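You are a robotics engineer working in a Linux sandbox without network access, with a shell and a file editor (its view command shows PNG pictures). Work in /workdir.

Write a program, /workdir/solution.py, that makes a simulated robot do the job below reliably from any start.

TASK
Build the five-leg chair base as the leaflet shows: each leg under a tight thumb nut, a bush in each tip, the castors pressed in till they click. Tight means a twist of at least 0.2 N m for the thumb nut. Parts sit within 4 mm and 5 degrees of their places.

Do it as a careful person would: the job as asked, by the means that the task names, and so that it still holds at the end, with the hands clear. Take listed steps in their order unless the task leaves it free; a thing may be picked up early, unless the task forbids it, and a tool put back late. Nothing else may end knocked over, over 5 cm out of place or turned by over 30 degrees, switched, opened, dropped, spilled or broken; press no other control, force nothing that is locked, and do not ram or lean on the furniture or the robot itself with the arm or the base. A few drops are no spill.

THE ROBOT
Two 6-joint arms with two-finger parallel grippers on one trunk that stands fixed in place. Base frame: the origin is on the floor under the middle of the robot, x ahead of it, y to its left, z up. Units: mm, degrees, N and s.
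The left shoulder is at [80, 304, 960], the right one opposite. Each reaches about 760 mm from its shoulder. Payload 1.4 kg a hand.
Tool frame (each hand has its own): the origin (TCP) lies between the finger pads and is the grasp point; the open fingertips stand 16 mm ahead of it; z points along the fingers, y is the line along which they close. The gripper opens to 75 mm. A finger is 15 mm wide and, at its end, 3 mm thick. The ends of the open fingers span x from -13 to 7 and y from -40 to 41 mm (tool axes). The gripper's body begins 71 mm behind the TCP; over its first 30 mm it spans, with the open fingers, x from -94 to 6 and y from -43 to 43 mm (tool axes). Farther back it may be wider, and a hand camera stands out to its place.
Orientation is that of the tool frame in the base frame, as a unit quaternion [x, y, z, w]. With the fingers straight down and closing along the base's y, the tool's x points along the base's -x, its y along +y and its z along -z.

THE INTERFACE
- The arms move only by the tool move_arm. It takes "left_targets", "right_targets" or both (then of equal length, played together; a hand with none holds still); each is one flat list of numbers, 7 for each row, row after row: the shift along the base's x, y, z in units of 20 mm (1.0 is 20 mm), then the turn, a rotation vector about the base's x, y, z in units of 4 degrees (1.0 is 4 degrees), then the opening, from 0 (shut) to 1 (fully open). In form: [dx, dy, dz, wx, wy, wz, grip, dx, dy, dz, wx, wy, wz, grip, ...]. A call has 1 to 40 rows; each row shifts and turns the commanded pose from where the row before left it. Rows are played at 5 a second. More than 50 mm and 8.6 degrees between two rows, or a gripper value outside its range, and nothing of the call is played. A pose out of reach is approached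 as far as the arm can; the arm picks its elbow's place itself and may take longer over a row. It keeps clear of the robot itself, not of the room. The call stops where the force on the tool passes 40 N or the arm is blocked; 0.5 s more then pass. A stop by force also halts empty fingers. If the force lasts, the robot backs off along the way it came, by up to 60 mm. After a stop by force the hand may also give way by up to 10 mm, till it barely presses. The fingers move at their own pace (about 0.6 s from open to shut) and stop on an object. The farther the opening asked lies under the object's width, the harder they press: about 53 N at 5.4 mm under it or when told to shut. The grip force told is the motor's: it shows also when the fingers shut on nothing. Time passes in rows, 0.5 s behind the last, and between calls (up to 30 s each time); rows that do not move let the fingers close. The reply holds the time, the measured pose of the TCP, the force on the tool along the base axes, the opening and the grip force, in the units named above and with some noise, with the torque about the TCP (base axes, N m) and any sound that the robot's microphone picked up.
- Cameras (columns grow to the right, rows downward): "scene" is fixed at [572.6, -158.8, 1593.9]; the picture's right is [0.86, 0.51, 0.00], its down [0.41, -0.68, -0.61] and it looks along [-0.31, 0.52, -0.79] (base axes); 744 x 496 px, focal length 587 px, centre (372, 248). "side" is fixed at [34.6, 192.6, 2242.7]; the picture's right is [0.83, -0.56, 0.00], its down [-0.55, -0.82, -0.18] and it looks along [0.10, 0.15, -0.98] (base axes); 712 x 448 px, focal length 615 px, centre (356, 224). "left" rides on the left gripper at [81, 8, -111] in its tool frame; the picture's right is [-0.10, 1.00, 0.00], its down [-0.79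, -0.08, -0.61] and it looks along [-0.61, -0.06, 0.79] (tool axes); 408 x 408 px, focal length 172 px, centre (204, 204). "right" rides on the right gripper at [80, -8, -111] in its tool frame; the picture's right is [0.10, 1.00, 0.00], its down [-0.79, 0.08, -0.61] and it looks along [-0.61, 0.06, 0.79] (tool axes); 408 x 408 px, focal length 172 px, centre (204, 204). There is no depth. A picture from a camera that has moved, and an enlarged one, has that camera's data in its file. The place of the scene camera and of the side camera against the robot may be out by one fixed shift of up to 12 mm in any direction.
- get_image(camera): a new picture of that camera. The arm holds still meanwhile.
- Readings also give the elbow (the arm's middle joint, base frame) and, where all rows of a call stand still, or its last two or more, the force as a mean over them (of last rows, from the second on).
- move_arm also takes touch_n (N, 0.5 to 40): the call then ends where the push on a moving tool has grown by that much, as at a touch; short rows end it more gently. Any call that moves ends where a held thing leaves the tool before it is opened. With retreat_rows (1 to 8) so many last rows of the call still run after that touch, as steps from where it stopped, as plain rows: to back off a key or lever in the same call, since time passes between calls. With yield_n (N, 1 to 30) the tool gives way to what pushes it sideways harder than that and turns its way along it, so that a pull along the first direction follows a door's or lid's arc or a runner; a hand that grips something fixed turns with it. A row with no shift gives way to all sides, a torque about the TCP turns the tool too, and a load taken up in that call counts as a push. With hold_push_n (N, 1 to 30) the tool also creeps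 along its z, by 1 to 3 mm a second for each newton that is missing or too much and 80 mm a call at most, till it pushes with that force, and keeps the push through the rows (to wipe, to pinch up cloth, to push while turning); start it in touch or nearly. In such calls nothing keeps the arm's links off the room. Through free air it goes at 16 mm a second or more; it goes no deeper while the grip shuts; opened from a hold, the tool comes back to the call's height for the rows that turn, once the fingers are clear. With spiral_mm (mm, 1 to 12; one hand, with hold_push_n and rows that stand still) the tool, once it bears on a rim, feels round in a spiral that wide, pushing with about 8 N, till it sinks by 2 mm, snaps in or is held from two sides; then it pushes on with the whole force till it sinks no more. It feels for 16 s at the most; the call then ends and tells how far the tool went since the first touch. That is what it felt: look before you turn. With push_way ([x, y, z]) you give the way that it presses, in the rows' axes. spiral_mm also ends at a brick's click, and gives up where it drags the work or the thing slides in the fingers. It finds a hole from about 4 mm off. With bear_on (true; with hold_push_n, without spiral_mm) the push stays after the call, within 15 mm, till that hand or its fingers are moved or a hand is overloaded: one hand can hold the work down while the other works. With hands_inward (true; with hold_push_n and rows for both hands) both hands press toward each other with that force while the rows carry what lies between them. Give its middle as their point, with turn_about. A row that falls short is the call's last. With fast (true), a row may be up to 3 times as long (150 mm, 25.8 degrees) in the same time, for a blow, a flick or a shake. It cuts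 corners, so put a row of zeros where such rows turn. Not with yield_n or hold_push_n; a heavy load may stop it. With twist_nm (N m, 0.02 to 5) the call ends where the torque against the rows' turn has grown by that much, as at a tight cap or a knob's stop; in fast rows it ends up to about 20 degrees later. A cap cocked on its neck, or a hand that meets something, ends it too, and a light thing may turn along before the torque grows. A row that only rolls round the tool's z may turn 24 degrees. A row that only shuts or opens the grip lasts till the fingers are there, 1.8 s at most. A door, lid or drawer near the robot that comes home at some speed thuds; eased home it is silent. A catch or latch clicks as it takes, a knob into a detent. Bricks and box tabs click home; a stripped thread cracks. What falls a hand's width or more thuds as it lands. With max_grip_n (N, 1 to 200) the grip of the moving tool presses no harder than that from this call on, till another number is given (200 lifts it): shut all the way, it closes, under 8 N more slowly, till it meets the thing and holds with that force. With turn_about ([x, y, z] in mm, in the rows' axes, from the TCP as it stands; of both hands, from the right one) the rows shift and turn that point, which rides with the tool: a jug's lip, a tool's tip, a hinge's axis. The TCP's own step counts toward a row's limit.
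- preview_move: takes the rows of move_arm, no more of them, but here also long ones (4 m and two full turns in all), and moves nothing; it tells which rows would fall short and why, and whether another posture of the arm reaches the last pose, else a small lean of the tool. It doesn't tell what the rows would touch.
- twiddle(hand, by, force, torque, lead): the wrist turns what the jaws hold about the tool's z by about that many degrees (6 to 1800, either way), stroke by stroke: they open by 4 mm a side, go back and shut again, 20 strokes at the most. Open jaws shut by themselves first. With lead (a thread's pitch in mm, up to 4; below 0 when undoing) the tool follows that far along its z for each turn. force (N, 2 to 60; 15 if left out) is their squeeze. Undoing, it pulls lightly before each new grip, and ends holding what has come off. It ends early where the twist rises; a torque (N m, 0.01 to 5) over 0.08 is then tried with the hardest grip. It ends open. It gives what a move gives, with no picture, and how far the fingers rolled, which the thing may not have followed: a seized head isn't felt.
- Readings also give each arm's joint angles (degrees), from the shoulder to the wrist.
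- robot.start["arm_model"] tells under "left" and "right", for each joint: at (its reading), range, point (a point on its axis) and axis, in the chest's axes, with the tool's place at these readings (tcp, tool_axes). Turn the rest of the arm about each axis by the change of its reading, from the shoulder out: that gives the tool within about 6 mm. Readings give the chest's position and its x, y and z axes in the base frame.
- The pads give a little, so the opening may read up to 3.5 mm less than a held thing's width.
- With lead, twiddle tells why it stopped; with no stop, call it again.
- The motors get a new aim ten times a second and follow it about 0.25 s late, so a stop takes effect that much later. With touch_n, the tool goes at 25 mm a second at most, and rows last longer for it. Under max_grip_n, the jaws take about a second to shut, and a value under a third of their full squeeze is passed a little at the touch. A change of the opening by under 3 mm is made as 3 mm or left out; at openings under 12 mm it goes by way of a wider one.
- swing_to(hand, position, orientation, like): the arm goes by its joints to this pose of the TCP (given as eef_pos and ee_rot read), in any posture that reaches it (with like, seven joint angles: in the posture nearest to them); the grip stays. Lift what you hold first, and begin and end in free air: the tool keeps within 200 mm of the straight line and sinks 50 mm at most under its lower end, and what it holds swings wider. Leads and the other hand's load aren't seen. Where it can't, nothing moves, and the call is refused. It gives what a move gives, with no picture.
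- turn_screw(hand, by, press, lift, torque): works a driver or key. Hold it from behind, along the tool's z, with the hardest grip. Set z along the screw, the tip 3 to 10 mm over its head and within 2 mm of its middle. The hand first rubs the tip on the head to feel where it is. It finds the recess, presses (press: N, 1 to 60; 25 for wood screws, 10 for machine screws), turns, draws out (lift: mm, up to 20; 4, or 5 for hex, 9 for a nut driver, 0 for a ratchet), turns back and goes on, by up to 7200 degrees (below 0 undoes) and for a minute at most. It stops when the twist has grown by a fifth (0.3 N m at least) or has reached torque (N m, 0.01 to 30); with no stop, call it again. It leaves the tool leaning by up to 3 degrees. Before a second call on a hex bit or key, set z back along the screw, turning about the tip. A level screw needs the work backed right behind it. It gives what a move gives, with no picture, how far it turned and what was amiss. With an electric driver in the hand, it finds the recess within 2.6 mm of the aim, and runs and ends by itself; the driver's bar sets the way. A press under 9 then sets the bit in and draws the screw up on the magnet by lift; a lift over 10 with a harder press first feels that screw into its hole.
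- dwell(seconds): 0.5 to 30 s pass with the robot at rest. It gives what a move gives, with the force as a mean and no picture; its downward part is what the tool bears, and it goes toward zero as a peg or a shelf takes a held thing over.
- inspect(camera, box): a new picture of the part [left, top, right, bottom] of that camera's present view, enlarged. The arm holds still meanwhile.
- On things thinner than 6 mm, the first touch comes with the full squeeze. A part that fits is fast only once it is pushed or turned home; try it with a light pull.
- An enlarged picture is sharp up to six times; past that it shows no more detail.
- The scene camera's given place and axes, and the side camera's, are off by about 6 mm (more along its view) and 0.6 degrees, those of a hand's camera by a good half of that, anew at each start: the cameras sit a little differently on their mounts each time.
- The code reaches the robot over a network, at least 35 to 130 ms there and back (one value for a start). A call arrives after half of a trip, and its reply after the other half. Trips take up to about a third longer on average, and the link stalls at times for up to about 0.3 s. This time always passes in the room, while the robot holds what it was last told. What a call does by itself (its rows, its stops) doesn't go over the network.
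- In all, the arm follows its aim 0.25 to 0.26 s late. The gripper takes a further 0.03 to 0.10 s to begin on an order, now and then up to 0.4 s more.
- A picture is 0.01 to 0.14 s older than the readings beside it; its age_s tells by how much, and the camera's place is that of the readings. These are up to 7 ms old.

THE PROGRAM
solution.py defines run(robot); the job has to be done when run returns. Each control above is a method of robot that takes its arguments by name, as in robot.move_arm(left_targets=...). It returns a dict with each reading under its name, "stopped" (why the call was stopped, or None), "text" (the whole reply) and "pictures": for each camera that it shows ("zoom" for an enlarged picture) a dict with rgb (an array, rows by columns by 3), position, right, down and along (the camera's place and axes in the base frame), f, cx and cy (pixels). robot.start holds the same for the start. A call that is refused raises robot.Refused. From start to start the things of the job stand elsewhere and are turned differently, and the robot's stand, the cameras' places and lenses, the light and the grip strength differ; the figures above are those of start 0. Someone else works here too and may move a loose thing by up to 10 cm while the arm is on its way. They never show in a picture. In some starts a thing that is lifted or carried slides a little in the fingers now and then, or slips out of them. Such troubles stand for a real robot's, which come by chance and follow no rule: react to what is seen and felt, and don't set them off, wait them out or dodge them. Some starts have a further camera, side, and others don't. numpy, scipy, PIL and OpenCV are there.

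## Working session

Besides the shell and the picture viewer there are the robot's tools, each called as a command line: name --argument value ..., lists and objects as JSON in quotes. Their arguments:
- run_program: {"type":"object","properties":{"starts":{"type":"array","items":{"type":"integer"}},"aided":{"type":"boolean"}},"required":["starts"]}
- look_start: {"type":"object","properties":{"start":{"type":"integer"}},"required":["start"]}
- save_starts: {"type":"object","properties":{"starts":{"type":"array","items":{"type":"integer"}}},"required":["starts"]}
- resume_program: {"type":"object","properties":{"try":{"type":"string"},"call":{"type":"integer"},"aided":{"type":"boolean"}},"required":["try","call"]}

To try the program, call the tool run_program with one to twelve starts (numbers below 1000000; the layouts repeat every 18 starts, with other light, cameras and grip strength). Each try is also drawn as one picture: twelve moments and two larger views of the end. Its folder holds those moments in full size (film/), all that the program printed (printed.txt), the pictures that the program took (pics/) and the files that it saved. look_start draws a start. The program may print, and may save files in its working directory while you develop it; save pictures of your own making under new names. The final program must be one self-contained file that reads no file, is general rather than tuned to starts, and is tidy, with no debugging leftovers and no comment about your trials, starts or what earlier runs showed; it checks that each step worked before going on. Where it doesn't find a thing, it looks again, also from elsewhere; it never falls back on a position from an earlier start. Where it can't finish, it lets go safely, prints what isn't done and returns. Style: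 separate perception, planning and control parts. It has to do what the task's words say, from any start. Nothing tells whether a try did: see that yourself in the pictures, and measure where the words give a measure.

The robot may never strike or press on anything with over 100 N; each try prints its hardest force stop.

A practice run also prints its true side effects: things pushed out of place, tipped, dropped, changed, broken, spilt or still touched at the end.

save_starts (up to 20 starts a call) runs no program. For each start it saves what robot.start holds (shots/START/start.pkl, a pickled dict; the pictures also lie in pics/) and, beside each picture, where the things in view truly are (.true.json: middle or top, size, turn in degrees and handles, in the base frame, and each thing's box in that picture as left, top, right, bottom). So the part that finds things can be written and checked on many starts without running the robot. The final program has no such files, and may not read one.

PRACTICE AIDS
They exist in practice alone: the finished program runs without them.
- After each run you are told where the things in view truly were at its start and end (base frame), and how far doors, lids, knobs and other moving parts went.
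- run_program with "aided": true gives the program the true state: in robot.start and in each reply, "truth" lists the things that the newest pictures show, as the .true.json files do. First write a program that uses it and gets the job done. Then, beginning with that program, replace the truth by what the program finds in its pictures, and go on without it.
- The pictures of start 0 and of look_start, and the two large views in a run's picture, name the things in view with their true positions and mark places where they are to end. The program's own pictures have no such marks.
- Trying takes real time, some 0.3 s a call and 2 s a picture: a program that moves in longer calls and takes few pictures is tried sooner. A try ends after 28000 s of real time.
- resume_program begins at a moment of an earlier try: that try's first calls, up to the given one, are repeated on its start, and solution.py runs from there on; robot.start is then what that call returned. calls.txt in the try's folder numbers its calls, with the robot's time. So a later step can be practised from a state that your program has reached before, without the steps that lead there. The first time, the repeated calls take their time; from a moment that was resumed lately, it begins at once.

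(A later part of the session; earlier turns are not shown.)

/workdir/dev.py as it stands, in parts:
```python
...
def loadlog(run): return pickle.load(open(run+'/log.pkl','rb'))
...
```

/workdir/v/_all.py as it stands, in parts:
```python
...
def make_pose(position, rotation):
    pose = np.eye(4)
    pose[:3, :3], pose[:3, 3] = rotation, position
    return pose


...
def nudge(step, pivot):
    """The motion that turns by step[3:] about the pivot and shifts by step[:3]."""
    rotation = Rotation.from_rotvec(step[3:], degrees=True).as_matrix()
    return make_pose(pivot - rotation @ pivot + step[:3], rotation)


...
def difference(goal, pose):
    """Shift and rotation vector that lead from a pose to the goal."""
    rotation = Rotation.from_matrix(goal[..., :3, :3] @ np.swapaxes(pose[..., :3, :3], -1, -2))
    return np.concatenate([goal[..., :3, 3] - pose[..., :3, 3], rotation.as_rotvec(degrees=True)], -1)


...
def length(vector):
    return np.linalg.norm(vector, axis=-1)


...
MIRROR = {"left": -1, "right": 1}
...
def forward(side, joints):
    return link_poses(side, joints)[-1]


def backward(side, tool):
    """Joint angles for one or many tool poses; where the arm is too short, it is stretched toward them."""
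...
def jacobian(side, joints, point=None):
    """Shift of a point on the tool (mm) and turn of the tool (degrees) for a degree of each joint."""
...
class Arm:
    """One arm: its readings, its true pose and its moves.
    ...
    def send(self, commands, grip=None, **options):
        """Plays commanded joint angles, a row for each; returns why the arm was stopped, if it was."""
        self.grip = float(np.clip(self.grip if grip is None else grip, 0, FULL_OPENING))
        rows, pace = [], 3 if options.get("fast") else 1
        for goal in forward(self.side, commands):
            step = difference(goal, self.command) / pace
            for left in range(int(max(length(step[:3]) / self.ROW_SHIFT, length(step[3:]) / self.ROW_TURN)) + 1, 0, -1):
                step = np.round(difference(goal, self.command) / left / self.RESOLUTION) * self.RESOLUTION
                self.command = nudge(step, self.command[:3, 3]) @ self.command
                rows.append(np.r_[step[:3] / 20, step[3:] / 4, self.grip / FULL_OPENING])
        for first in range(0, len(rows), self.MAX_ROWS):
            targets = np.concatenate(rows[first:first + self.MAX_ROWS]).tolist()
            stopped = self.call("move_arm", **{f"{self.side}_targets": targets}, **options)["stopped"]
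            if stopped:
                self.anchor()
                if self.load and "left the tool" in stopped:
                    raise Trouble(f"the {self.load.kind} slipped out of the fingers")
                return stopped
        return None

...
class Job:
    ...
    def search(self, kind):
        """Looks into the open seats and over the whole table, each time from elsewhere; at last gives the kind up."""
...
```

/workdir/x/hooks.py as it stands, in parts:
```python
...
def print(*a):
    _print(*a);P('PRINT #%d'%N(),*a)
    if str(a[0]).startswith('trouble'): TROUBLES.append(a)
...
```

View /workdir/v/a.png

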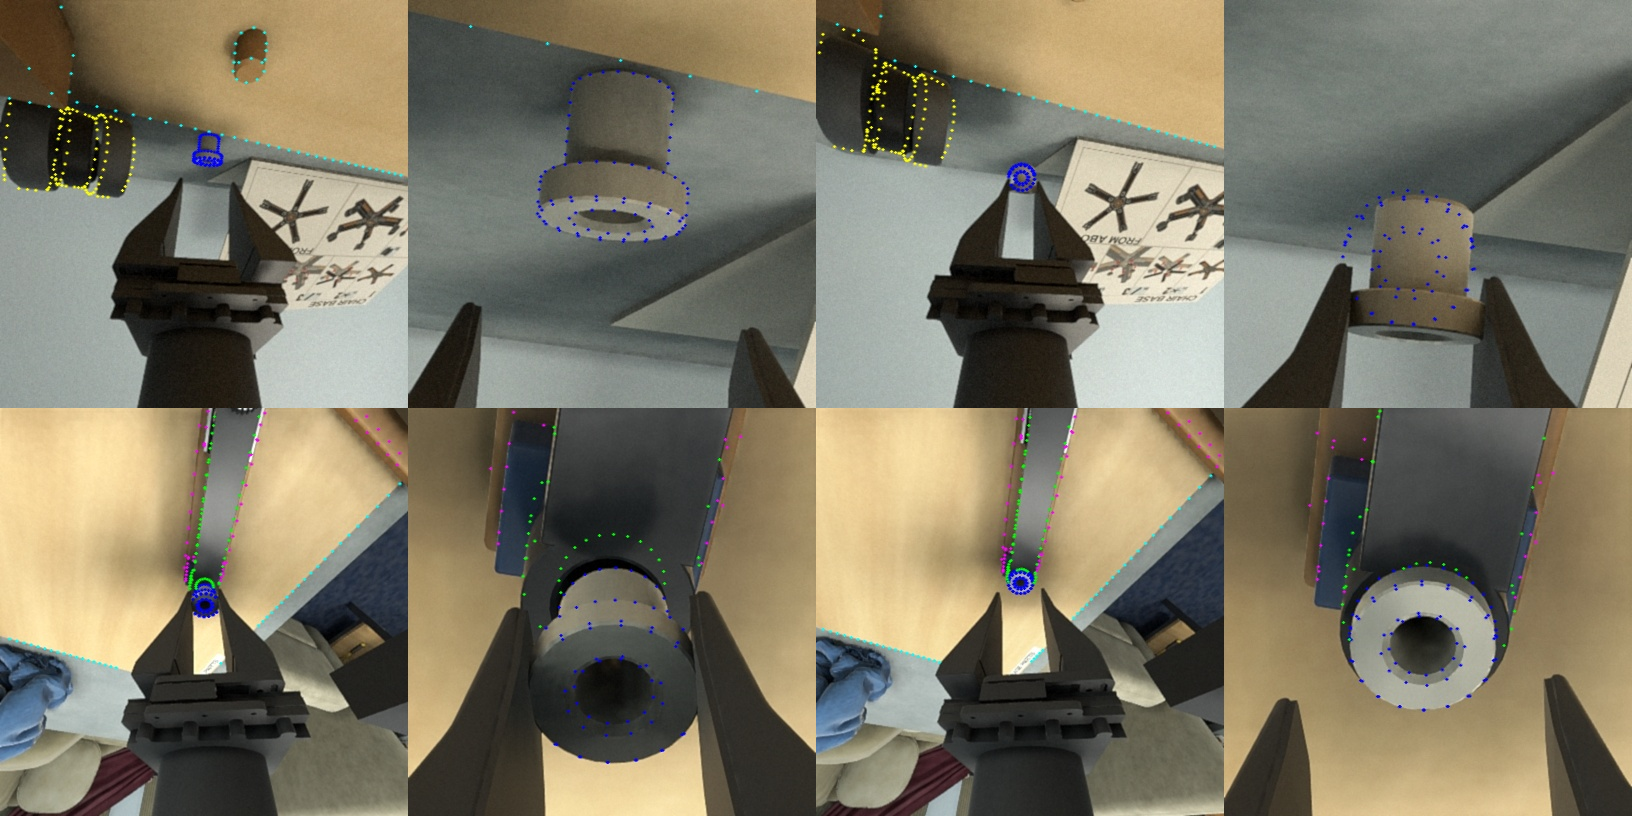

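```bash
cd /workdir && cat devrun.py | head -60; cat > t40.py <<'E'
from dev import *
import re,collections
C=collections.Counter()
for run in glob.glob('runs/044_*'):
    for name,k,r in loadlog(run):
        if name=='move_arm':
            for line in r['text'].split('\n'):
                if not re.match(r'(left|right)_|time_s|chest',line): C[re.sub(r'-?[\d.]+','#',line)[:200]]+=1
for k,v in C.most_common(30): print(v,k)
E
python t40.py
```

```text
import pickle,time,traceback,re,os,io
np.set_printoptions(precision=2,suppress=True,linewidth=250)
cv2.setNumThreads(1)
BASE=0
class Logged:
    def __init__(s,robot):
        s.r=robot;s.start=robot.start;s.Refused=robot.Refused;s.log=[('start',{},s.slim(robot.start))];s.last=dict(robot.start)
    def slim(s,r):
        r=dict(r)
        if 'pictures' in r: r['pictures']={k:{a:b for a,b in dict(p).items() if a!='rgb'} for k,p in r['pictures'].items()}
        return r
    def __getattr__(s,name):
        if name.startswith('_'): raise AttributeError(name)
        def call(**k):
            try: r=getattr(s.r,name)(**k)
            except s.Refused as e:
                s.log.append((name,k,{'refused':str(e)}));P('REFUSED',name,str(e)[:200]);raise
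            s.log.append((name,k,s.slim(r)));s.last.update(r)
            if r.get('stopped') or 'heard' in r['text']: P('  !!',name,'#%d'%N(),r.get('stopped'),[l for l in extra(r) if 'heard' in l])
            return r
        return call
_out=[]
def P(*v):
    if not _out: _out.append(open('out.txt','w',buffering=1))
    _out[0].write(' '.join(map(str,v))+'\n')
def N(): return BASE+len(R.log)-1
def extra(r): return [l for l in r['text'].split('\n') if not re.match(r'(left_|right_|chest|time_s)',l)]
class Pk(pickle.Pickler):
    def persistent_id(s,o):
        if isinstance(o,type) and globals().get(o.__name__) is o and o.__module__==Body.__module__: return 'c:'+o.__name__
        if isinstance(o,Logged): return 'r:'
        if isinstance(o,Shape):
            for k,v in SHAPES.items():
                if v is o: return 's:'+k
        if isinstance(o,Relief): return 'n:'
class Un(pickle.Unpickler):
    def persistent_load(s,p): return {'c':lambda:globals()[p[2:]],'r':lambda:globals().get('R'),'s':lambda:SHAPES[p[2:]],'n':lambda:None}[p[0]]()
def dump(name,obj):
    with open(name,'wb') as f: Pk(f).dump(obj)
def undump(name): return Un(open(name,'rb')).load()
def checkpoint(W): dump('ck_%d.pkl'%N(),W);P('CK',N(),'t%.0f'%R.last['time_s'],'cpu%.0f'%time.process_time())
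def restore(run,n):
    global BASE
    import glob
    BASE=n;W=undump(glob.glob(f'/workdir/runs/{run}_*/ck_{n}.pkl')[0]);W.scene.settle();return W
def overlay(view,bodies,scale=1,screens=(),mask=False):
    im=view.rgb.copy()
    if mask: im[view.hidden>0]=(im[view.hidden>0]*.7+np.array([0,50,0])).astype(np.uint8)
    im=cv2.resize(im,None,fx=scale,fy=scale,interpolation=cv2.INTER_CUBIC);S=[s for b in list(bodies)+list(screens) for s in b.solids()]
    col={'board':(0,255,255),'hub':(255,0,255),'leg':(0,255,0),'nut':(255,0,0),'bush':(0,0,255),'castor':(255,255,0)}
    for b in bodies:
        Q,_=visible_edges(view,b,S)
        for u in view.project(transform(b.pose,Q))*scale-.5: cv2.circle(im,(int(u[0]*16),int(u[1]*16)),14,col.get(b.kind,(255,0,0)),-1,cv2.LINE_AA,4)
    return im
def side_by_side(ims):
    h=max(i.shape[0] for i in ims);return np.hstack([np.pad(i,((0,h-i.shape[0]),(0,0),(0,0))) for i in ims])
def snap(tag,views,bodies): cv2.imwrite(f'o{N():04d}_{tag}.jpg',side_by_side([overlay(v,bodies) for v in views])[...,::-1])
def after(cls,name):
    def deco(f):
        old=getattr(cls,name) if cls else globals()[name]
4682 left joints allow a turn about the tool's z of: [#, #]
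1788 stops so far: #, the hardest at # N
902 right joints allow a turn about the tool's z of: [#, #]
124 stops so far: #
39 stopped in row # (left hand): the force on the tool passed its limit at # N (the readings are from after the stop); the commanded pose is now the measured one
20 stopped in row # (left hand): the arm was blocked; the commanded pose is now the measured one
16 heard: snap
11 left hand out of reach, approached as far as the arm can: row # (row #: the arm would meet the robot's body; short by # mm and # degrees)
6 stopped in row # (left hand): the held thing left the tool; the commanded pose is now the measured one
1 the right forearm leant on something, up to # N
1 heard: thud, thud
1 heard: thud
1 right hand out of reach, approached as far as the arm can: row # (row #: the arm is stretched; short by # mm and # degrees)
1 stopped in row # (right hand): the held thing left the tool; the commanded pose is now the measured one
```

```bash
cd /workdir && cat > t40.py <<'E'
from dev import *
import re,collections
for run in sorted(glob.glob('runs/044_*')):
    for n,(name,k,r) in enumerate(loadlog(run)):
        if name=='move_arm':
            for line in r['text'].split('\n'):
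                if re.search('out of reach|leant|thud',line): print(run[-7:],n,line[:10],line[-90:])
run='runs/044_start57';side='right';L=loadlog(run)
def J(r): return np.delete(r[side+'_joint angles'],2)
cmd=None
for n,(name,k,r) in enumerate(L[:1200]):
    if name=='swing_to' and k['hand']==side: cmd=make_pose(k['position'],Rotation.from_quat(k['orientation']).as_matrix());print(n,'anchor')
    if name=='move_arm' and side+'_targets' in k:
        for row in np.reshape(k[side+'_targets'],(-1,7)): cmd=nudge(row[:6]*[20,20,20,4,4,4],cmd[:3,3])@cmd
        if n>1095 or n<20:
            q=J(r)
            for _ in range(8): q=q+np.linalg.solve(jacobian(side,q),difference(cmd,forward(side,q)))
            print(n,'q',J(r).round(1),'cmd-q',(q-J(r)).round(1))
E
python t40.py | cut -c1-150
```

```text
start57 1156 the right  the right forearm leant on something, up to 4 N
start60 1205 heard: thu heard: thud, thud
start60 1206 heard: thu heard: thud
start60 1248 right hand s far as the arm can: row 2 (row 2: the arm is stretched; short by 6.0 mm and 0.0 degrees)
start60 1473 left hand   can: row 1 (row 1: the arm would meet the robot's body; short by 22.0 mm and 5.0 degrees)
start60 1474 left hand   can: row 1 (row 1: the arm would meet the robot's body; short by 27.0 mm and 5.0 degrees)
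start60 1475 left hand   can: row 1 (row 1: the arm would meet the robot's body; short by 26.0 mm and 5.0 degrees)
start60 1476 left hand   can: row 1 (row 1: the arm would meet the robot's body; short by 24.0 mm and 5.0 degrees)
start60 1477 left hand   can: row 5 (row 5: the arm would meet the robot's body; short by 34.0 mm and 7.0 degrees)
start60 1478 left hand   can: row 5 (row 5: the arm would meet the robot's body; short by 34.0 mm and 7.0 degrees)
start68 1484 left hand   can: row 1 (row 1: the arm would meet the robot's body; short by 11.0 mm and 2.0 degrees)
start68 1485 left hand   can: row 1 (row 1: the arm would meet the robot's body; short by 26.0 mm and 6.0 degrees)
start68 1486 left hand   can: row 1 (row 1: the arm would meet the robot's body; short by 26.0 mm and 6.0 degrees)
start68 1487 left hand   can: row 5 (row 5: the arm would meet the robot's body; short by 40.0 mm and 9.0 degrees)
start68 1488 left hand   can: row 5 (row 5: the arm would meet the robot's body; short by 33.0 mm and 7.0 degrees)
2 anchor
4 q [-55.1  -2.5  98.4  78.   91.    0.5] cmd-q [-0.2 -0.8  0.8  0.5 -0.3 -1.1]
1103 q [ 22.7  64.4  59.5   8.8 107.2  15.4] cmd-q [-0.1  0.6 -0.5 -1.8 -0.4 -0.3]
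1106 q [ 22.3  67.9  58.3   6.2 106.8  15.4] cmd-q [ 0.3  0.7  2.  -1.8 -0.2 -0.2]
1107 q [ 22.4  67.5  58.8   6.2 106.8  15.6] cmd-q [ 0.4  0.9  1.9 -1.8 -0.1 -0.3]
1108 q [ 22.4  67.5  58.7   6.2 107.1  15.8] cmd-q [ 0.1 -0.2 -0.   0.  -0.3 -0.2]
1109 q [ 22.2  64.7  57.   11.5 107.3  15.8] cmd-q [-0.2 -2.7 -0.3  0.2 -0.7 -0.4]
1112 q [ 42.5  25.1 143.7 -38.9  88.4  -0.5] cmd-q [-0.1  0.2  0.5 -1.  -1.  -1. ]
1115 q [ 42.3  29.  142.1 -42.3  87.8  -1. ] cmd-q [ 0.3  0.5 -0.4  0.3 -0.2 -0.1]
1116 q [ 42.4  28.8 142.8 -42.9  87.9  -0.9] cmd-q [ 0.2  0.7 -0.6  0.3 -0.3 -0.2]
1117 q [ 42.5  29.1 142.9 -43.9  88.2  -0.7] cmd-q [ 0.3  0.6 -0.4  0.8 -0.4 -0.3]
1118 q [ 42.8  29.  143.4 -44.5  88.4  -0.8] cmd-q [ 0.   0.7 -0.4  0.8 -0.6 -0.2]
1119 q [ 42.7  29.  143.9 -45.3  88.4  -0.9] cmd-q [ 0.2  0.9 -0.5  1.2 -0.5 -0. ]
1120 q [ 42.7  29.  143.9 -45.3  88.6  -0.7] cmd-q [ 0.  -0.3 -0.1  0.  -0.2 -0.2]
1121 q [ 42.6  29.  143.9 -45.3  88.9  -0.7] cmd-q [ 0.1 -0.3 -0.2 -0.  -0.2 -0. ]
1122 q [ 42.4  18.8 142.9 -34.2  88.9  -0.8] cmd-q [-0.3 -1.6 -0.6  1.  -0.7 -0.5]
1125 q [-55.7  -2.2  99.5  77.4  91.9  -0.7] cmd-q [-1.1 -0.3 -1.2  1.2 -1.9 -1.7]
1150 q [ 22.5  87.9  36.2 -10.8  93.5 -88. ] cmd-q [-0.3  1.  -1.7  0.8 -0.3 -0.9]
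1153 q [ 21.8  89.9  35.3 -11.9  92.7 -88.5] cmd-q [ 0.4  1.   0.3  0.9  0.5 -0. ]
1154 q [ 22.   90.7  34.5 -12.2  92.8 -88.7] cmd-q [ 0.3  1.3 -0.2  1.3  0.5  0.3]
1155 q [ 22.1  91.4  34.4 -14.2  93.4 -88.5] cmd-q [0.3 1.2 0.1 1.8 0.2 0.2]
1156 q [ 21.   76.9  67.3 -33.7  92.6 -88.7] cmd-q [-0.6 -1.3  1.8  3.  -0.6 -0.3]
1157 q [ 21.1  72.5  70.  -32.9  92.8 -88.7] cmd-q [-0.1 -2.6  0.8  2.7 -0.2 -0. ]
1160 q [17.9 78.2 33.5 17.2 92.7  2.2] cmd-q [-0.2  0.3  1.2 -2.2 -0.8 -0.2]
1163 q [17.9 83.  30.7 16.8 92.8  2.9] cmd-q [ 0.1  0.4  1.9 -2.  -0.2 -0.2]
1164 q [17.8 84.3 27.5 18.5 93.   2.9] cmd-q [ 0.3  0.   2.7 -2.3 -0.3 -0.2]
1165 q [17.9 84.6 27.5 18.3 93.1  2.9] cmd-q [ 0.3 -0.4  2.6 -1.9 -0.4 -0.1]
1166 q [18.1 84.1 27.1 18.6 93.5  3. ] cmd-q [ 0.2  0.1  2.6 -1.8 -0.7 -0.2]
1167 q [18.1 84.4 23.6 20.1 93.9  3.1] cmd-q [ 0.  -0.5  3.2 -1.4 -0.4 -0.1]
1168 q [18.  83.9 17.3 27.3 94.5  3.2] cmd-q [-0.1 -5.1  4.7 -2.2 -0.7 -0.2]
1171 anchor
1172 q [18.  82.  24.3 24.7 94.4  3.2] cmd-q [-0.  -0.3 -0.7  0.4  0.1 -0. ]
1173 q [17.8 76.  20.8 34.5 94.3  3.1] cmd-q [-0.  -2.9  1.1 -0.5 -0.  -0.1]
1176 q [ 42.2  20.6 143.  -35.2  87.   -1.6] cmd-q [ 0.2  0.9  0.4 -1.3  0.3  0.1]
1179 q [ 37.3  33.4 107.6  23.7  88.4  -0.4] cmd-q [-0.   1.2  0.8 -1.   0.   0.4]
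1180 q [ 37.3  34.4 107.7  23.3  87.7  -0.6] cmd-q [ 0.3  2.5  1.6 -3.6  1.5  0.7]
1181 anchor
1182 q [ 37.1  34.2 107.7  23.4  87.5  -0.6] cmd-q [ 0.1 -0.2 -0.2  0.   0.1 -0. ]
1183 q [ 36.8  25.4 100.5  39.2  87.4  -0.8] cmd-q [-0.2 -1.5 -0.7  0.5 -0.3 -0.5]
1186 q [ 56.1  34.4 129.1 -39.7  85.3  -2.7] cmd-q [-0.3  1.3  0.6 -1.7 -0.  -0. ]
1189 q [ 55.5  37.8 128.9 -44.3  85.5  -3. ] cmd-q [ 0.3  1.3 -0.8 -0.8  0.6  0.7]
1190 q [ 55.6  37.8 129.  -44.3  85.5  -2.9] cmd-q [ 0.3  1.6 -0.7 -1.2  0.7  0.6]
1191 q [ 55.5  38.1 129.1 -45.2  85.2  -3. ] cmd-q [ 0.4  1.5 -0.7 -0.6  0.9  0.7]
1192 q [ 55.5  38.2 129.5 -45.9  85.4  -2.6] cmd-q [ 0.4  1.5 -0.8 -0.4  0.7  0.3]
1193 q [ 55.4  38.1 129.5 -45.9  85.3  -2.7] cmd-q [ 0.1 -0.1 -0.2 -0.   0.2  0.1]
1194 q [ 55.3  38.1 129.5 -45.9  85.3  -2.7] cmd-q [ 0.1 -0.3 -0.2 -0.   0.1 -0. ]
1195 q [ 55.1  29.1 129.6 -37.1  85.1  -2.8] cmd-q [-0.2 -1.1 -1.   0.8 -0.5 -0.3]
1198 q [-56.4  -2.2  98.7  78.3  90.8  -0.7] cmd-q [-0.4 -0.3 -0.4  0.2 -0.8 -0.6]
```

```bash
cd /workdir && cat m/25_errors.py | sed -n 1,70p | cut -c1-130; cat > t41.py <<'E'
from dev import *
run='runs/'+sys.argv[1];side=sys.argv[2];L=loadlog(run);a,b=map(int,sys.argv[3:5])
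def J(r): return np.delete(r[side+'_joint angles'],2)
cmd=None
for n,(name,k,r) in enumerate(L[:b]):
    if name=='swing_to' and k['hand']==side: cmd=make_pose(k['position'],Rotation.from_quat(k['orientation']).as_matrix());print(n,'anchor')
    if name=='move_arm' and side+'_targets' in k:
        for row in np.reshape(k[side+'_targets'],(-1,7)): cmd=nudge(row[:6]*[20,20,20,4,4,4],cmd[:3,3])@cmd
        if n>=a:
            q=J(r);Jm=jacobian(side,q)
            tau=np.degrees(Jm[:3].T@np.array(r[side+'_contact_force']))/1000+Jm[3:].T@np.array(r[side+'_moment'])
            aim=q-np.degrees(tau/Arm.STIFFNESS)+Arm.BIAS
            print(n,'el%.0f'%q[2],'aim-q',(aim-q).round(1),'cmd-aim',difference(cmd,forward(side,aim)).round(1))
E
python t41.py 044_start57 right 1100 1180 | cut -c1-150
```

```text
class ArmErrors:
    """Where the tool and its camera truly are for given joint readings.

    The values are the shift and turn of the arm's foot, the offsets of the six
    joints, the shift and turn of the camera on its mount, and the sag of the big
    and of the small joints. A sense tells, from -1 to 1, which way each joint last moved.
    """

    LIKELY = np.r_[np.zeros(18), 0.05, 0.45]
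    SPREAD = np.r_[[15.0] * 3, [0.7] * 3, [2.0] * 6, [3.5] * 3, [0.5] * 3, 0.03, 0.15]
    BACKLASH = np.array([0.12, 0.07, 0.04, 0.03, 0.08, 0.06])
    SCATTER = np.diag([0.7] * 3 + [0.12] * 3) ** 2

    def __init__(self, side, stated_mount):
        self.side, self.stated_mount = side, stated_mount
        self.values, self.covariance = self.LIKELY.copy(), np.diag(self.SPREAD ** 2)
        self.sightings = []

    def foot(self, values=None):
        return nudge((self.values if values is None else values)[:6], shoulder(self.side))

    def _deviation(self, values, torques, sense):
        return values[6:12] + np.r_[0, values[[18, 18, 19, 19]], 0] * torques - self.BACKLASH * sense

    def mount(self, values=None):
        values = self.values if values is None else values
        return nudge(values[12:18], self.stated_mount[:3, 3]) @ self.stated_mount

    def links(self, joints, sense=0.0):
        true_joints = joints + self._deviation(self.values, gravity_torques(self.side, joints), sense)
        return self.foot() @ np.array(link_poses(self.side, true_joints))

    def joints_for(self, tool, sense=0.0):
        """The readings at which the tool truly has this pose or these poses."""
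        joints = backward(self.side, inverse(self.foot()) @ tool)
        return joints - self._deviation(self.values, gravity_torques(self.side, joints), sense)

    def _cameras(self, values, joints, sense):
        """Camera poses for rows of readings; a row of NaN stands for the tool's own frame."""
        true_joints = joints + self._deviation(values, gravity_torques(self.side, joints), sense)
        tools = self.foot(values) @ forward(self.side, true_joints)
        return np.where(np.isnan(tools[:, :1, 3:]), np.eye(4), tools) @ self.mount(values)

    def _slopes(self, joints, sense):
        cameras = self._cameras(self.values, joints, sense)
        slopes = [difference(self._cameras(self.values + step, joints, sense), cameras) / step.sum()
                  for step in np.diag(self.SPREAD) * 1e-3]
        return cameras, np.stack(slopes, -1)

    def camera_covariance(self, joints, sense):
        slopes = self._slopes(joints[None], sense[None])[1][0]
        return slopes @ self.covariance @ slopes.T + self.SCATTER

    def learn(self, joints, sense, camera_pose, covariance):
        """Takes in where the camera was found at these readings, and fits all sightings anew."""
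        self.sightings.append((joints, sense, camera_pose, np.linalg.inv(4 * covariance + self.SCATTER)))
        joints, sense, found, weights = (np.array(column) for column in zip(*self.sightings))
        for turn in range(6):
            cameras, slopes = self._slopes(joints, sense)
            misses = difference(found, cameras)
            surprise = np.einsum("ni,nij,nj->n", misses, weights, misses)
            trust = weights / (1 + (turn > 1) * surprise / 15)[:, None, None]
            self.covariance = np.linalg.inv(np.diag(self.SPREAD ** -2)
                                            + np.einsum("nia,nij,njb->ab", slopes, trust, slopes))
            self.values = self.values + self.covariance @ (
                np.einsum("nia,nij,nj->a", slopes, trust, misses) + (self.LIKELY - self.values) / self.SPREAD ** 2)
2 anchor
1103 el60 aim-q [  0.7  -0.9  -2.1 -12.   -2.7   2. ] cmd-aim [-32.  -33.2 -58.1  -8.3  11.5  -1.4]
1106 el58 aim-q [ 0.2  1.5  1.1  4.3 -0.4  0.4] cmd-aim [17.6  7.8 16.8  1.7 -5.6  0.5]
1107 el59 aim-q [ 0.2  1.   0.9  3.6 -0.1  0.4] cmd-aim [12.6  6.9  8.6  1.2 -4.3  0.6]
1108 el59 aim-q [ 0.2 -0.8 -1.4 -7.3 -1.   1.1] cmd-aim [-27.8 -15.7 -36.6  -5.    8.4   0.1]
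1109 el57 aim-q [ 0.2 -2.4 -1.7 -5.5  0.2  0.5] cmd-aim [-20.1 -10.9 -23.   -2.9   6.5   0.8]
1112 el144 aim-q [ 0.3  0.3  0.2  1.4 -0.7 -0.1] cmd-aim [ 5.7  2.7  5.9  1.2 -2.   0.5]
1115 el142 aim-q [ 0.4  0.2 -1.1 -2.4 -0.9  0.7] cmd-aim [ -7.7 -11.7 -12.4  -3.2   1.8  -0.2]
1116 el143 aim-q [ 0.2  0.5 -0.8 -1.2 -0.3  0.4] cmd-aim [-4.7 -5.1 -6.6 -1.7  1.   0.4]
1117 el143 aim-q [ 0.2  0.9 -0.5  0.4 -0.4  0.4] cmd-aim [-1.2 -1.   0.  -0.6 -0.1  0.6]
1118 el143 aim-q [ 0.2  0.9 -0.3  1.  -0.7  0.6] cmd-aim [ 2.8 -0.4  2.  -0.2 -0.8  0.2]
1119 el144 aim-q [ 0.5  0.9 -0.5  0.4 -1.3  0.9] cmd-aim [ 1.5 -5.3 -2.1 -1.4 -0.3 -0.3]
1120 el144 aim-q [ 0.1 -0.1 -0.4 -0.4 -0.   0.6] cmd-aim [-1.8 -2.1 -1.5 -0.8  0.   0.6]
1121 el144 aim-q [-0.   0.2 -0.2  0.7  0.2  0.4] cmd-aim [ 1.6  3.6  5.1  0.8 -0.9  0.7]
1122 el143 aim-q [ 0.1 -1.8 -1.6 -6.  -0.2  0.2] cmd-aim [-18.8 -20.  -29.   -5.8   5.8   0.4]
1125 el100 aim-q [ 0.  -0.6 -0.8 -2.   0.  -0.5] cmd-aim [-6.9  9.8  1.   3.6  0.3  0.2]
1150 el36 aim-q [ 0.2  0.4 -0.6 -2.8 -4.8 -0.8] cmd-aim [ -0.  -20.5 -11.4  -2.8   2.2  -4.6]
1153 el35 aim-q [ 0.3  1.   0.5  1.8 -1.2  0.8] cmd-aim [ 2.6 -2.2  6.6 -0.9 -1.6 -1. ]
1154 el34 aim-q [ 0.6  0.9  0.1  0.2 -3.4  0.5] cmd-aim [  0.5 -15.6  -5.2  -2.2   0.4  -3.7]
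1155 el34 aim-q [ 0.3  1.6  0.5  2.2 -3.4  0.9] cmd-aim [ 5.5 -9.6 12.5 -1.6 -2.1 -3.1]
1156 el67 aim-q [-1.1 -0.5  0.7  1.2  4.4  0.2] cmd-aim [-6.8 19.2 -6.4  0.8  2.5  5.4]
1157 el70 aim-q [-0.5 -2.  -0.2 -2.8  3.9 -0.4] cmd-aim [-11.   13.4 -24.4  -0.6   6.1   4.2]
1160 el34 aim-q [  0.3  -0.7  -1.5 -11.7  -0.7   0.8] cmd-aim [-34.6 -17.4 -61.2  -4.7  12.2   0.2]
1163 el31 aim-q [ 0.5 -0.  -0.7 -6.7 -0.9  0.6] cmd-aim [-22.7 -14.6 -36.6  -3.4   6.9  -0.4]
1164 el28 aim-q [ 0.7  0.7  0.4  1.5 -1.2  0.7] cmd-aim [ 8.  -6.   1.4 -0.5 -2.4 -0.4]
1165 el28 aim-q [0.2 1.  1.  6.3 0.1 0.6] cmd-aim [25.2 10.4 25.1  2.3 -7.6  0.9]
1166 el27 aim-q [-0.2  1.6  1.2  5.9  0.9  0.6] cmd-aim [22.7 16.5 25.7  3.  -7.2  2. ]
1167 el24 aim-q [-0.2  0.1 -0.7 -8.3  0.4  0.3] cmd-aim [-31.8  -6.2 -42.3  -3.1   9.8   1. ]
1168 el17 aim-q [ 0.3 -2.2 -1.3 -3.8 -0.2  0.6] cmd-aim [-13.4  -8.6 -15.3  -1.9   4.5   0.5]
1171 anchor
1172 el24 aim-q [ 0.5 -1.3 -1.3 -8.  -0.8  0.4] cmd-aim [-25.9 -17.7 -41.5  -3.9   9.3  -1. ]
1173 el21 aim-q [-0.1 -2.3 -1.4 -3.5  0.2 -0. ] cmd-aim [-14.5  -2.7 -19.4  -1.4   4.7   0.4]
1176 el143 aim-q [-0.   0.7  0.6  3.   0.3  0.2] cmd-aim [ 9.9 11.2 11.2  2.8 -3.2  0.3]
1179 el108 aim-q [-0.   0.7  0.6  1.1 -0.1  0.6] cmd-aim [ 4.9  3.1 -3.4  0.7 -1.2  0.1]
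```

```bash
cd /workdir && cat > t41.py <<'E'
from dev import *
rows=[]
for run in sorted(glob.glob('runs/044_*'))+['runs/041_start41','runs/041_start48']:
  L=loadlog(run)
  for side in MIRROR:
    def J(r): return np.delete(r[side+'_joint angles'],2)
    cmd=None;prev=None
    for n,(name,k,r) in enumerate(L):
        if name=='swing_to' and k['hand']==side and 'refused' not in r: cmd=make_pose(k['position'],Rotation.from_quat(k['orientation']).as_matrix());prev=J(r)
        if name=='move_arm' and side+'_targets' in k:
            T=np.reshape(k[side+'_targets'],(-1,7))
            for row in T: cmd=nudge(row[:6]*[20,20,20,4,4,4],cmd[:3,3])@cmd
            q=J(r);c=backward(side,cmd)
            pose=make_pose(r[side+'_eef_pos'],Rotation.from_quat(r[side+'_ee_rot']).as_matrix())
            if q[2]<40 and not r['stopped'] and abs(T[-1,:6]).sum()==0: print(run[-2:],side[0],n,'el%.1f'%q[2],'moved',(q-prev)[1:4].round(1),'cmd-q',(c-q)[1:4].round(1),'model',length(difference(pose,forward(side,q))[:3]).round(1))
            prev=q
E
python t41.py > v/t41.txt; wc -l v/t41.txt; sort -t l -k2 v/t41.txt | awk '{e=substr($4,3)+0; if (e<33) print}' | sort -k1,1 -k3,3n | cut -c1-110 | head -70
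```

```text
320 v/t41.txt
41 r 207 el29.4 moved [ 35.6 -34.4  -5. ] cmd-q [ 0.7  0.3 -1.8] model 0.8
41 r 210 el29.4 moved [ 3.6  0.  -3.4] cmd-q [ 0.9  0.4 -0.4] model 0.2
41 r 211 el30.1 moved [-0.5  0.7  0.1] cmd-q [ 1.4 -0.7 -0.1] model 0.5
41 r 212 el26.4 moved [ 2.4 -3.7 -0.2] cmd-q [-0.3  1.3  1. ] model 0.1
41 r 213 el29.0 moved [-2.4  2.6  1.9] cmd-q [ 0.9  0.8 -1.7] model 0.7
41 r 215 el28.8 moved [ 0.1 -1.2  1. ] cmd-q [-0.3  0.9 -0.9] model 0.3
41 r 216 el29.9 moved [-10.1   1.1   9.3] cmd-q [-1.4 -2.3  1.6] model 0.7
41 r 226 el27.0 moved [ 37.  -33.5 -14.6] cmd-q [-0.5  3.  -3.2] model 0.4
41 r 229 el29.5 moved [ 2.5  2.5 -4.2] cmd-q [ 1.3 -0.2 -0.6] model 0.6
41 r 230 el27.4 moved [ 1.2 -2.1  0.1] cmd-q [0.7 0.1 0.4] model 0.8
41 r 231 el29.0 moved [-1.7  1.6  0.1] cmd-q [ 1.6 -0.2 -0.2] model 0.5
41 r 232 el28.6 moved [ 0.6 -0.4  0.3] cmd-q [ 1.   0.7 -0.9] model 0.1
41 r 233 el25.2 moved [ 0.3 -3.4  1.8] cmd-q [-0.5  3.1 -1.7] model 0.1
41 r 234 el23.3 moved [-2.8 -1.9  4.7] cmd-q [-2.9  1.8 -0.8] model 0.6
41 l 418 el32.4 moved [ 22.4 -55.3  -1.6] cmd-q [ 0.1  1.1 -2.2] model 0.7
57 r 1163 el30.7 moved [ 4.8 -2.8 -0.4] cmd-q [ 0.4  1.9 -2. ] model 0.7
57 r 1164 el27.5 moved [ 1.3 -3.2  1.7] cmd-q [ 0.   2.7 -2.3] model 0.3
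57 r 1165 el27.5 moved [ 0.3  0.  -0.2] cmd-q [-0.4  2.6 -1.9] model 0.4
57 r 1166 el27.1 moved [-0.5 -0.4  0.3] cmd-q [ 0.1  2.6 -1.8] model 0.4
57 r 1167 el23.6 moved [ 0.3 -3.5  1.5] cmd-q [-0.5  3.2 -1.4] model 0.2
57 r 1168 el17.3 moved [-0.5 -6.3  7.2] cmd-q [-5.1  4.7 -2.2] model 0.4
57 r 1172 el24.3 moved [ 0.   0.6 -0.4] cmd-q [-0.3 -0.7  0.4] model 0.7
57 r 1173 el20.8 moved [-6.  -3.5  9.8] cmd-q [-2.9  1.1 -0.5] model 0.7
59 r 723 el27.1 moved [ 10.3 -34.8  34.7] cmd-q [ 0.1  1.7 -2.7] model 0.8
59 r 726 el20.0 moved [ 6.6 -7.1  1.2] cmd-q [-0.1  3.9 -2.8] model 0.5
59 r 727 el21.6 moved [-0.7  1.6 -0.8] cmd-q [ 0.5  2.1 -1.8] model 0.6
59 r 728 el21.3 moved [-0.3 -0.3  0.8] cmd-q [ 0.   0.1 -0.7] model 0.7
59 r 729 el25.3 moved [-4.8  4.   2.6] cmd-q [-2.2 -0.7  0.8] model 0.9
59 l 895 el30.4 moved [ 44.5 -64.4 -25.8] cmd-q [ 0.4  0.3 -1.8] model 0.3
59 l 898 el28.8 moved [ 3.3 -1.6 -2.1] cmd-q [ 1.3  1.1 -1.1] model 0.9
59 l 899 el27.9 moved [ 0.3 -0.9  0.4] cmd-q [-0.6  0.7 -0.5] model 0.5
59 l 900 el29.5 moved [-4.4  1.6  2.9] cmd-q [-2.5  1.4  0.7] model 0.5
60 r 567 el31.7 moved [ 80.1 -66.1 -50.7] cmd-q [ 1.2  0.1 -1.5] model 0.3
60 r 570 el30.3 moved [ 4.2 -1.4 -2.1] cmd-q [ 1.2  1.3 -1.2] model 0.4
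60 r 571 el30.8 moved [ 0.   0.5 -0.7] cmd-q [ 1.2  0.9 -0.4] model 0.5
60 r 572 el31.0 moved [-0.5  0.2  0.5] cmd-q [ 1.2  1.6 -1.3] model 0.4
60 r 573 el29.8 moved [ 0.3 -1.2  0.5] cmd-q [-0.5  0.9 -0.5] model 0.6
60 r 574 el28.5 moved [-3.  -1.3  4.3] cmd-q [-2.7  0.2  0.4] model 0.9
60 r 1240 el28.8 moved [ 77.6 -69.2 -51.7] cmd-q [-2.4  6.2 -5.5] model 0.2
60 r 1243 el31.3 moved [ 5.   2.5 -7.6] cmd-q [-2.   7.9 -5.6] model 0.3
60 r 1247 el26.3 moved [ 3.4 -8.8  5.8] cmd-q [-3.7  8.6 -5.8] model 0.3
60 r 1248 el19.1 moved [ 0.9 -7.2  5.8] cmd-q [-6.6  5.9 -1.1] model 0.3
61 l 545 el32.4 moved [-2.3 -3.4  5.5] cmd-q [-1.8 -0.9  0.5] model 0.7
61 r 901 el29.4 moved [ 91.9 -65.4 -87.8] cmd-q [ 0.7  0.7 -2.8] model 0.2
61 r 904 el25.3 moved [ 3.6 -4.1  1.5] cmd-q [ 0.6  2.3 -2.8] model 0.5
61 r 905 el21.6 moved [ 1.9 -3.7  1.2] cmd-q [ 1.   2.2 -2.5] model 0.9
61 r 906 el22.0 moved [ 0.5  0.4 -2.1] cmd-q [ 1.   2.2 -2.3] model 0.3
61 r 929 el27.4 moved [ 47.5 -93.6  53.4] cmd-q [ 1.7 -0.1 -0.9] model 0.5
61 r 932 el29.7 moved [ 3.5  2.3 -4.5] cmd-q [ 1.   1.7 -1.8] model 0.9
61 r 933 el30.0 moved [-0.3  0.3 -0.5] cmd-q [ 1.3  1.5 -1.4] model 0.5
61 r 934 el29.9 moved [ 0.  -0.1  0. ] cmd-q [-0.3 -0.   0. ] model 0.4
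61 r 935 el31.1 moved [-4.5  1.2  2.9] cmd-q [-1.4 -2.1  1.9] model 0.3
61 l 974 el25.7 moved [10.5 -7.6 -1.6] cmd-q [ 1.1 -2.   1. ] model 0.3
61 l 975 el24.6 moved [ 1.  -1.1  0.2] cmd-q [-0.  -0.9  1. ] model 0.6
61 l 976 el25.3 moved [ 0.   0.7 -0.4] cmd-q [-0.2 -1.5  1.4] model 0.5
61 l 977 el25.4 moved [-1.7  0.1  0.6] cmd-q [ 1.4 -1.6  1. ] model 0.4
61 l 978 el22.3 moved [ 0.9 -3.1  1.6] cmd-q [ 0.3  1.5 -0.5] model 0.3
61 l 979 el21.0 moved [-0.2 -1.3 -0.1] cmd-q [-0.   1.1  0.1] model 0.6
61 l 980 el24.0 moved [-4.5  3.   3.1] cmd-q [-3.   1.1 -0.2] model 0.4
61 l 1279 el32.7 moved [-0.6 -0.5  0. ] cmd-q [0.3 0.4 0. ] model 0.7
61 l 1280 el32.2 moved [-4.8 -0.5  4.1] cmd-q [-1.3  0.2  0.3] model 0.7
61 l 1356 el31.8 moved [ 40.4 -42.6 -47. ] cmd-q [ 1.  -0.6 -1.5] model 0.4
61 l 1359 el28.2 moved [ 9.3 -3.6 -5.3] cmd-q [ 0.8  0.7 -0.5] model 0.3
61 l 1360 el27.3 moved [ 0.  -0.9  1.4] cmd-q [ 1.2  0.2 -1. ] model 0.6
61 l 1361 el24.4 moved [ 2.2 -2.9 -1.2] cmd-q [0.1 0.6 1.7] model 0.5
61 l 1362 el28.5 moved [-2.2  4.1 -1.3] cmd-q [0.4 0.1 1.4] model 0.7
61 l 1363 el30.6 moved [-1.5  2.1  0.9] cmd-q [ 1.2 -1.1  0.2] model 0.6
61 l 1364 el26.0 moved [ 1.7 -4.6  2.4] cmd-q [ 1.4 -0.7  0.1] model 0.4
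61 l 1365 el26.1 moved [1.  0.1 0.2] cmd-q [-1.3 -0.3 -0.2] model 0.6
61 l 1367 el26.1 moved [ 1.1 -1.1  0.3] cmd-q [-1.4  1.  -0.2] model 0.6
```

```bash
cd /workdir && sed -i "s/        if name=='move_arm' and side+'_targets' in k:/        if name=='move_arm' and r.get('stopped') and side+'_targets' not in k: cmd=make_pose(r[side+'_eef_pos'],Rotation.from_quat(r[side+'_ee_rot']).as_matrix())\n&/" t41.py && python t41.py > v/t41b.txt; grep -E "^(57|60|59) r" v/t41b.txt | awk '{e=substr($4,3)+0; if (e<33) print}' | cut -c1-100
```

```text
57 r 1163 el30.7 moved [ 4.8 -2.8 -0.4] cmd-q [ 1.6 -0.2 -1. ] model 0.7
57 r 1164 el27.5 moved [ 1.3 -3.2  1.7] cmd-q [ 1.5  0.3 -1.1] model 0.3
57 r 1165 el27.5 moved [ 0.3  0.  -0.2] cmd-q [ 1.   0.2 -0.6] model 0.4
57 r 1166 el27.1 moved [-0.5 -0.4  0.3] cmd-q [ 1.5  0.2 -0.5] model 0.4
57 r 1167 el23.6 moved [ 0.3 -3.5  1.5] cmd-q [1.2 0.2 0.2] model 0.2
57 r 1168 el17.3 moved [-0.5 -6.3  7.2] cmd-q [-2.6  0.2  0.1] model 0.4
57 r 1172 el24.3 moved [ 0.   0.6 -0.4] cmd-q [-0.3 -0.7  0.4] model 0.7
57 r 1173 el20.8 moved [-6.  -3.5  9.8] cmd-q [-2.9  1.1 -0.5] model 0.7
59 r 723 el27.1 moved [ 10.3 -34.8  34.7] cmd-q [ 0.6  0.7 -2.2] model 0.8
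59 r 726 el20.0 moved [ 6.6 -7.1  1.2] cmd-q [ 0.6  2.3 -2. ] model 0.5
59 r 727 el21.6 moved [-0.7  1.6 -0.8] cmd-q [ 1.3  0.6 -1. ] model 0.6
59 r 728 el21.3 moved [-0.3 -0.3  0.8] cmd-q [ 1.1 -2.1  0.4] model 0.7
59 r 729 el25.3 moved [-4.8  4.   2.6] cmd-q [-1.5 -2.1  1.5] model 0.9
60 r 567 el31.7 moved [ 80.1 -66.1 -50.7] cmd-q [ 1.5 -0.6 -1.4] model 0.3
60 r 570 el30.3 moved [ 4.2 -1.4 -2.1] cmd-q [ 1.5  0.7 -1.1] model 0.4
60 r 571 el30.8 moved [ 0.   0.5 -0.7] cmd-q [ 1.5  0.2 -0.3] model 0.5
60 r 572 el31.0 moved [-0.5  0.2  0.5] cmd-q [ 1.4  1.1 -1.2] model 0.4
60 r 573 el29.8 moved [ 0.3 -1.2  0.5] cmd-q [-0.1  0.2 -0.3] model 0.6
60 r 574 el28.5 moved [-3.  -1.3  4.3] cmd-q [-2.3 -0.8  0.7] model 0.9
60 r 1240 el28.8 moved [ 77.6 -69.2 -51.7] cmd-q [ 2.5 -3.1 -0.2] model 0.2
60 r 1243 el31.3 moved [ 5.   2.5 -7.6] cmd-q [ 1.9  0.4 -1.1] model 0.3
60 r 1247 el26.3 moved [ 3.4 -8.8  5.8] cmd-q [ 1.4 -1.4 -0.1] model 0.3
60 r 1248 el19.1 moved [ 0.9 -7.2  5.8] cmd-q [-0.7 -5.3  5.2] model 0.3
```

```bash
cd /workdir && sed -n '/^class Fit/,$p' m/30_vision.py; cat m/35_search.py | sed -n 1,70p
```

```text
class Fit:
    """Moves cameras and bodies until the bodies' edges lie on those in the views.

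    freedom maps each camera or body that may move to a 6 x 6 matrix whose columns
    are its likely shifts and turns. Bodies under screens only hide others.
    """

    EDGE_NOISE, SHAPE_NOISE = 0.6, 0.3          # pixels and mm

    def __init__(self, views, bodies, freedom, reaches=(8, 6, 4, 3, 2, 2), screens=()):
        self.views, self.bodies = views, bodies
        self.screens = [body for body in screens if body not in bodies]
        self.columns = {thing: slice(6 * k, 6 * k + 6) for k, thing in enumerate(freedom)}
        self.freedom, self.starts = freedom, {thing: thing.pose for thing in freedom}
        self.state = np.zeros(6 * len(freedom))
        self.information = np.eye(len(self.state))
        for number, reach in enumerate(reaches):
            if number % 2 == 0:
                self._choose_edges()
            matches = self._match(reach)
            for _ in range(3 if freedom else 0):
                self._step(matches, reach)
        self._rate(self._match(2.5))

    def _choose_edges(self):
        solids = [solid for body in self.bodies + self.screens for solid in body.solids()]
        edges = [(view, body, *visible_edges(view, body, solids))
                 for view in self.views for body in self.bodies]
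        self.edges = [entry for entry in edges if len(entry[2])]

    def _match(self, reach):
        return [match_edges(view, transform(body.pose, points), tangents @ body.pose[:3, :3].T, reach)
                for view, body, points, tangents in self.edges]

    def _step(self, matches, reach):
        information, pull = np.eye(len(self.state)), self.state.copy()
        for (view, body, points, _), (places, normals, weights) in zip(self.edges, matches):
            placed = transform(body.pose, points)
            local = view.local(placed)
            misses = ((view.project(placed) - places) * normals).sum(1)
            slopes = np.c_[normals, -(normals * local[:, :2]).sum(1) / local[:, 2]]
            slopes = (slopes * view.focal / local[:, 2:]) @ view.camera.pose[:3, :3].T
            rows = np.zeros((len(points), len(self.state)))
            for thing, sign in ((body, 1), (view.camera, -1)):
                if thing in self.freedom:
                    turns = np.radians(np.cross(placed - thing.position, slopes))
                    rows[:, self.columns[thing]] = sign * np.c_[slopes, turns] @ self.freedom[thing]
            noise = np.hypot(self.EDGE_NOISE, self.SHAPE_NOISE * view.focal / local[:, 2])
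            weights = weights / (1 + (misses / np.maximum(noise, reach / 4)) ** 2) / noise ** 2
            information += rows.T @ (rows * weights[:, None])
            pull += rows.T @ (weights * misses)
        self.state -= np.linalg.solve(information, pull)
        self.information = information
        for thing, start in self.starts.items():
            thing.pose = nudge(self.freedom[thing] @ self.state[self.columns[thing]], start[:3, 3]) @ start

    def _rate(self, matches):
        self.seen = {body: 0 for body in self.bodies}
        self.hits = {body: 0.0 for body in self.bodies}
        for (view, body, points, _), (places, _, weights) in zip(self.edges, matches):
            misses = length(view.project(transform(body.pose, points)) - places)
            tolerance = 0.9 + 0.2 * view.scale(body.position)
            self.seen[body] += len(points)
            self.hits[body] += (weights * (misses < tolerance)).sum()

    def support(self, body=None):
        """The share of a body's visible edge points (or of all) that lie on an edge."""
        bodies = self.bodies if body is None else [body]
        return sum(self.hits[b] for b in bodies) / max(sum(self.seen[b] for b in bodies), 1)

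    def covariance(self, thing):
        columns, freedom = self.columns[thing], self.freedom[thing]
        return freedom @ np.linalg.inv(self.information)[columns, columns] @ freedom.T


def grid(*axes):
    """All combinations of the values of the axes, as one array for each axis."""
    return [values.ravel() for values in np.meshgrid(*axes)]


def find_camera(view, bodies, covariance, screens=()):
    """Fits a view's camera to known bodies, after a search over its turn if that is unsure."""
    camera, start = view.camera, view.camera.pose
    reach = min(2.5 * np.sqrt(np.diag(covariance)[3:].max()), 10.5)
    if reach > 1.5:
        solids = [solid for body in [*bodies, *screens] for solid in body.solids()]
        edges = [(body.pose, *visible_edges(view, body, solids)) for body in bodies]
        points = np.concatenate([transform(pose, points) for pose, points, _ in edges])[::2]
        tangents = np.concatenate([tangents @ pose[:3, :3].T for pose, _, tangents in edges])[::2]
        steps = np.arange(-reach, reach + 0.1, 1.3)
        turns = Rotation.from_rotvec(np.transpose(grid(steps, steps, steps)), degrees=True).as_matrix()
        scores = view.agreement((points - camera.position) @ turns + camera.position, tangents @ turns, 4).sum(1)
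        starts = [make_pose(camera.position, turns[k] @ start[:3, :3]) for k in np.argsort(-scores)[[0, 3, 9]]]
        freedom = loosely(12, 2)
    else:
        starts, freedom = [start], 2 * np.linalg.cholesky(covariance)
    results = []
    for camera.pose in starts:
        results.append((Fit([view], bodies, {camera: freedom}, (9, 7, 5, 4, 3, 2, 2), screens), camera.pose))
    fit, camera.pose = max(results, key=lambda result: sum(result[0].hits.values()))
    return fit


# =============================================================================
# Perception: finding the board, the hub and the leaflet
# =============================================================================

TABLE_LEVELS = np.arange(660.0, 841.0, 15.0)


def best_of(views, kind, poses, freedom, count=4, screens=()):
    """Rates rough poses of a big thing, fits the most likely ones and returns the best with its fit."""
    shape = SHAPES[kind]
    every = max(len(shape.points) // 130, 1)
    points, tangents = shape.points[::every], shape.tangents[::every]
    scores = np.concatenate([
        sum(view.agreement(transform(some, points), tangents @ np.swapaxes(some[:, :3, :3], 1, 2), 5).sum(1)
            for view in views)
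        for some in np.array_split(poses, len(poses) // 2000 + 1)])
    results = []
    for _ in range(count):
        body = Body(kind, poses[scores.argmax()])
        outline = transform(body.pose, points[::20])
        scores[length(transform(poses, points[::20]) - outline).max(1) < 25] = -np.inf
        results.append((body, Fit(views, [body], {body: freedom}, (9, 7, 5, 4, 3, 2), screens)))
    return max(results, key=lambda result: result[1].hits[result[0]])


def blue_spots(view):
    """Pixel places of small blue patches in warmer surroundings, the clearest first."""
    warmth = view.channels[..., 1]
    contrast = cv2.GaussianBlur(warmth, (0, 0), 12) - cv2.GaussianBlur(warmth, (0, 0), 2)
    peaks = (contrast == cv2.dilate(contrast, np.ones((15, 15)))) & (view.hidden == 0)
    rows, columns = np.nonzero(peaks)
    return np.c_[columns, rows][np.argsort(-contrast[peaks])[:14]] + 0.5


def find_hub(view, levels=TABLE_LEVELS):
    """The hub, by taking each blue spot for one of the pads of its jig."""
    pads = np.concatenate([view.on_level(blue_spots(view), level + CHANNEL_FLOOR) for level in levels])
    poses = shift(*pads.T)[:, None] @ turn_z(np.arange(0, 360, 2.0)) @ shift(-PAD_RADIUS, 0, -CHANNEL_FLOOR)
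    return best_of([view], "hub", poses.reshape(-1, 4, 4), np.diag([15, 15, 15, 0, 0, 3.0]))


def find_board(view, hub):
    """The board on which the hub stands."""
    along, across, turn = grid(np.arange(-160, 161, 10.0), np.arange(-100, 101, 10.0), np.arange(0, 360, 1.5))
    poses = shift(*hub.position) @ turn_z(turn) @ shift(across, along)
    warmth = cv2.GaussianBlur(view.channels[..., 1], (0, 0), 2)
    rim = np.array([(x, y, 0) for x in (-1, 0, 1) for y in (-1, -0.5, 0, 0.5, 1) if max(abs(x), abs(y)) == 1])
    contrast = 0.0
    for margin, sign in ((-15, 1), (15, -1)):
        pixels = view.project(transform(poses, rim * np.r_[BOARD_HALF + margin, 0]))
        cells = np.clip(pixels, 0, view.size - 1).astype(int)
        contrast = contrast + sign * warmth[cells[..., 1], cells[..., 0]]
    likely = poses[np.argsort(-np.clip(contrast, -0.5, 0.5).sum(1))[:6000]]
    return best_of([view], "board", likely, np.diag([15, 15, 3, 0, 0, 2.0]), 6, [hub])


def find_leaflet(views, board):
    """The leaflet behind the board; where it does not show, its place is taken to be the nearest."""
    x, y, turn = grid(np.arange(0, 121, 8.0), np.arange(-120, 121, 8.0), np.arange(-12, 12.1, 1.5))
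    edge = board.pose @ shift(BOARD_HALF[0], 0, -BOARD_THICKNESS)
    leaflet, fit = best_of(views, "leaflet", edge @ shift(x, y) @ turn_z(turn), sliding(15, 3), 3)
    return leaflet if fit.support() > 0.3 else Body("leaflet", edge @ shift(35))
```

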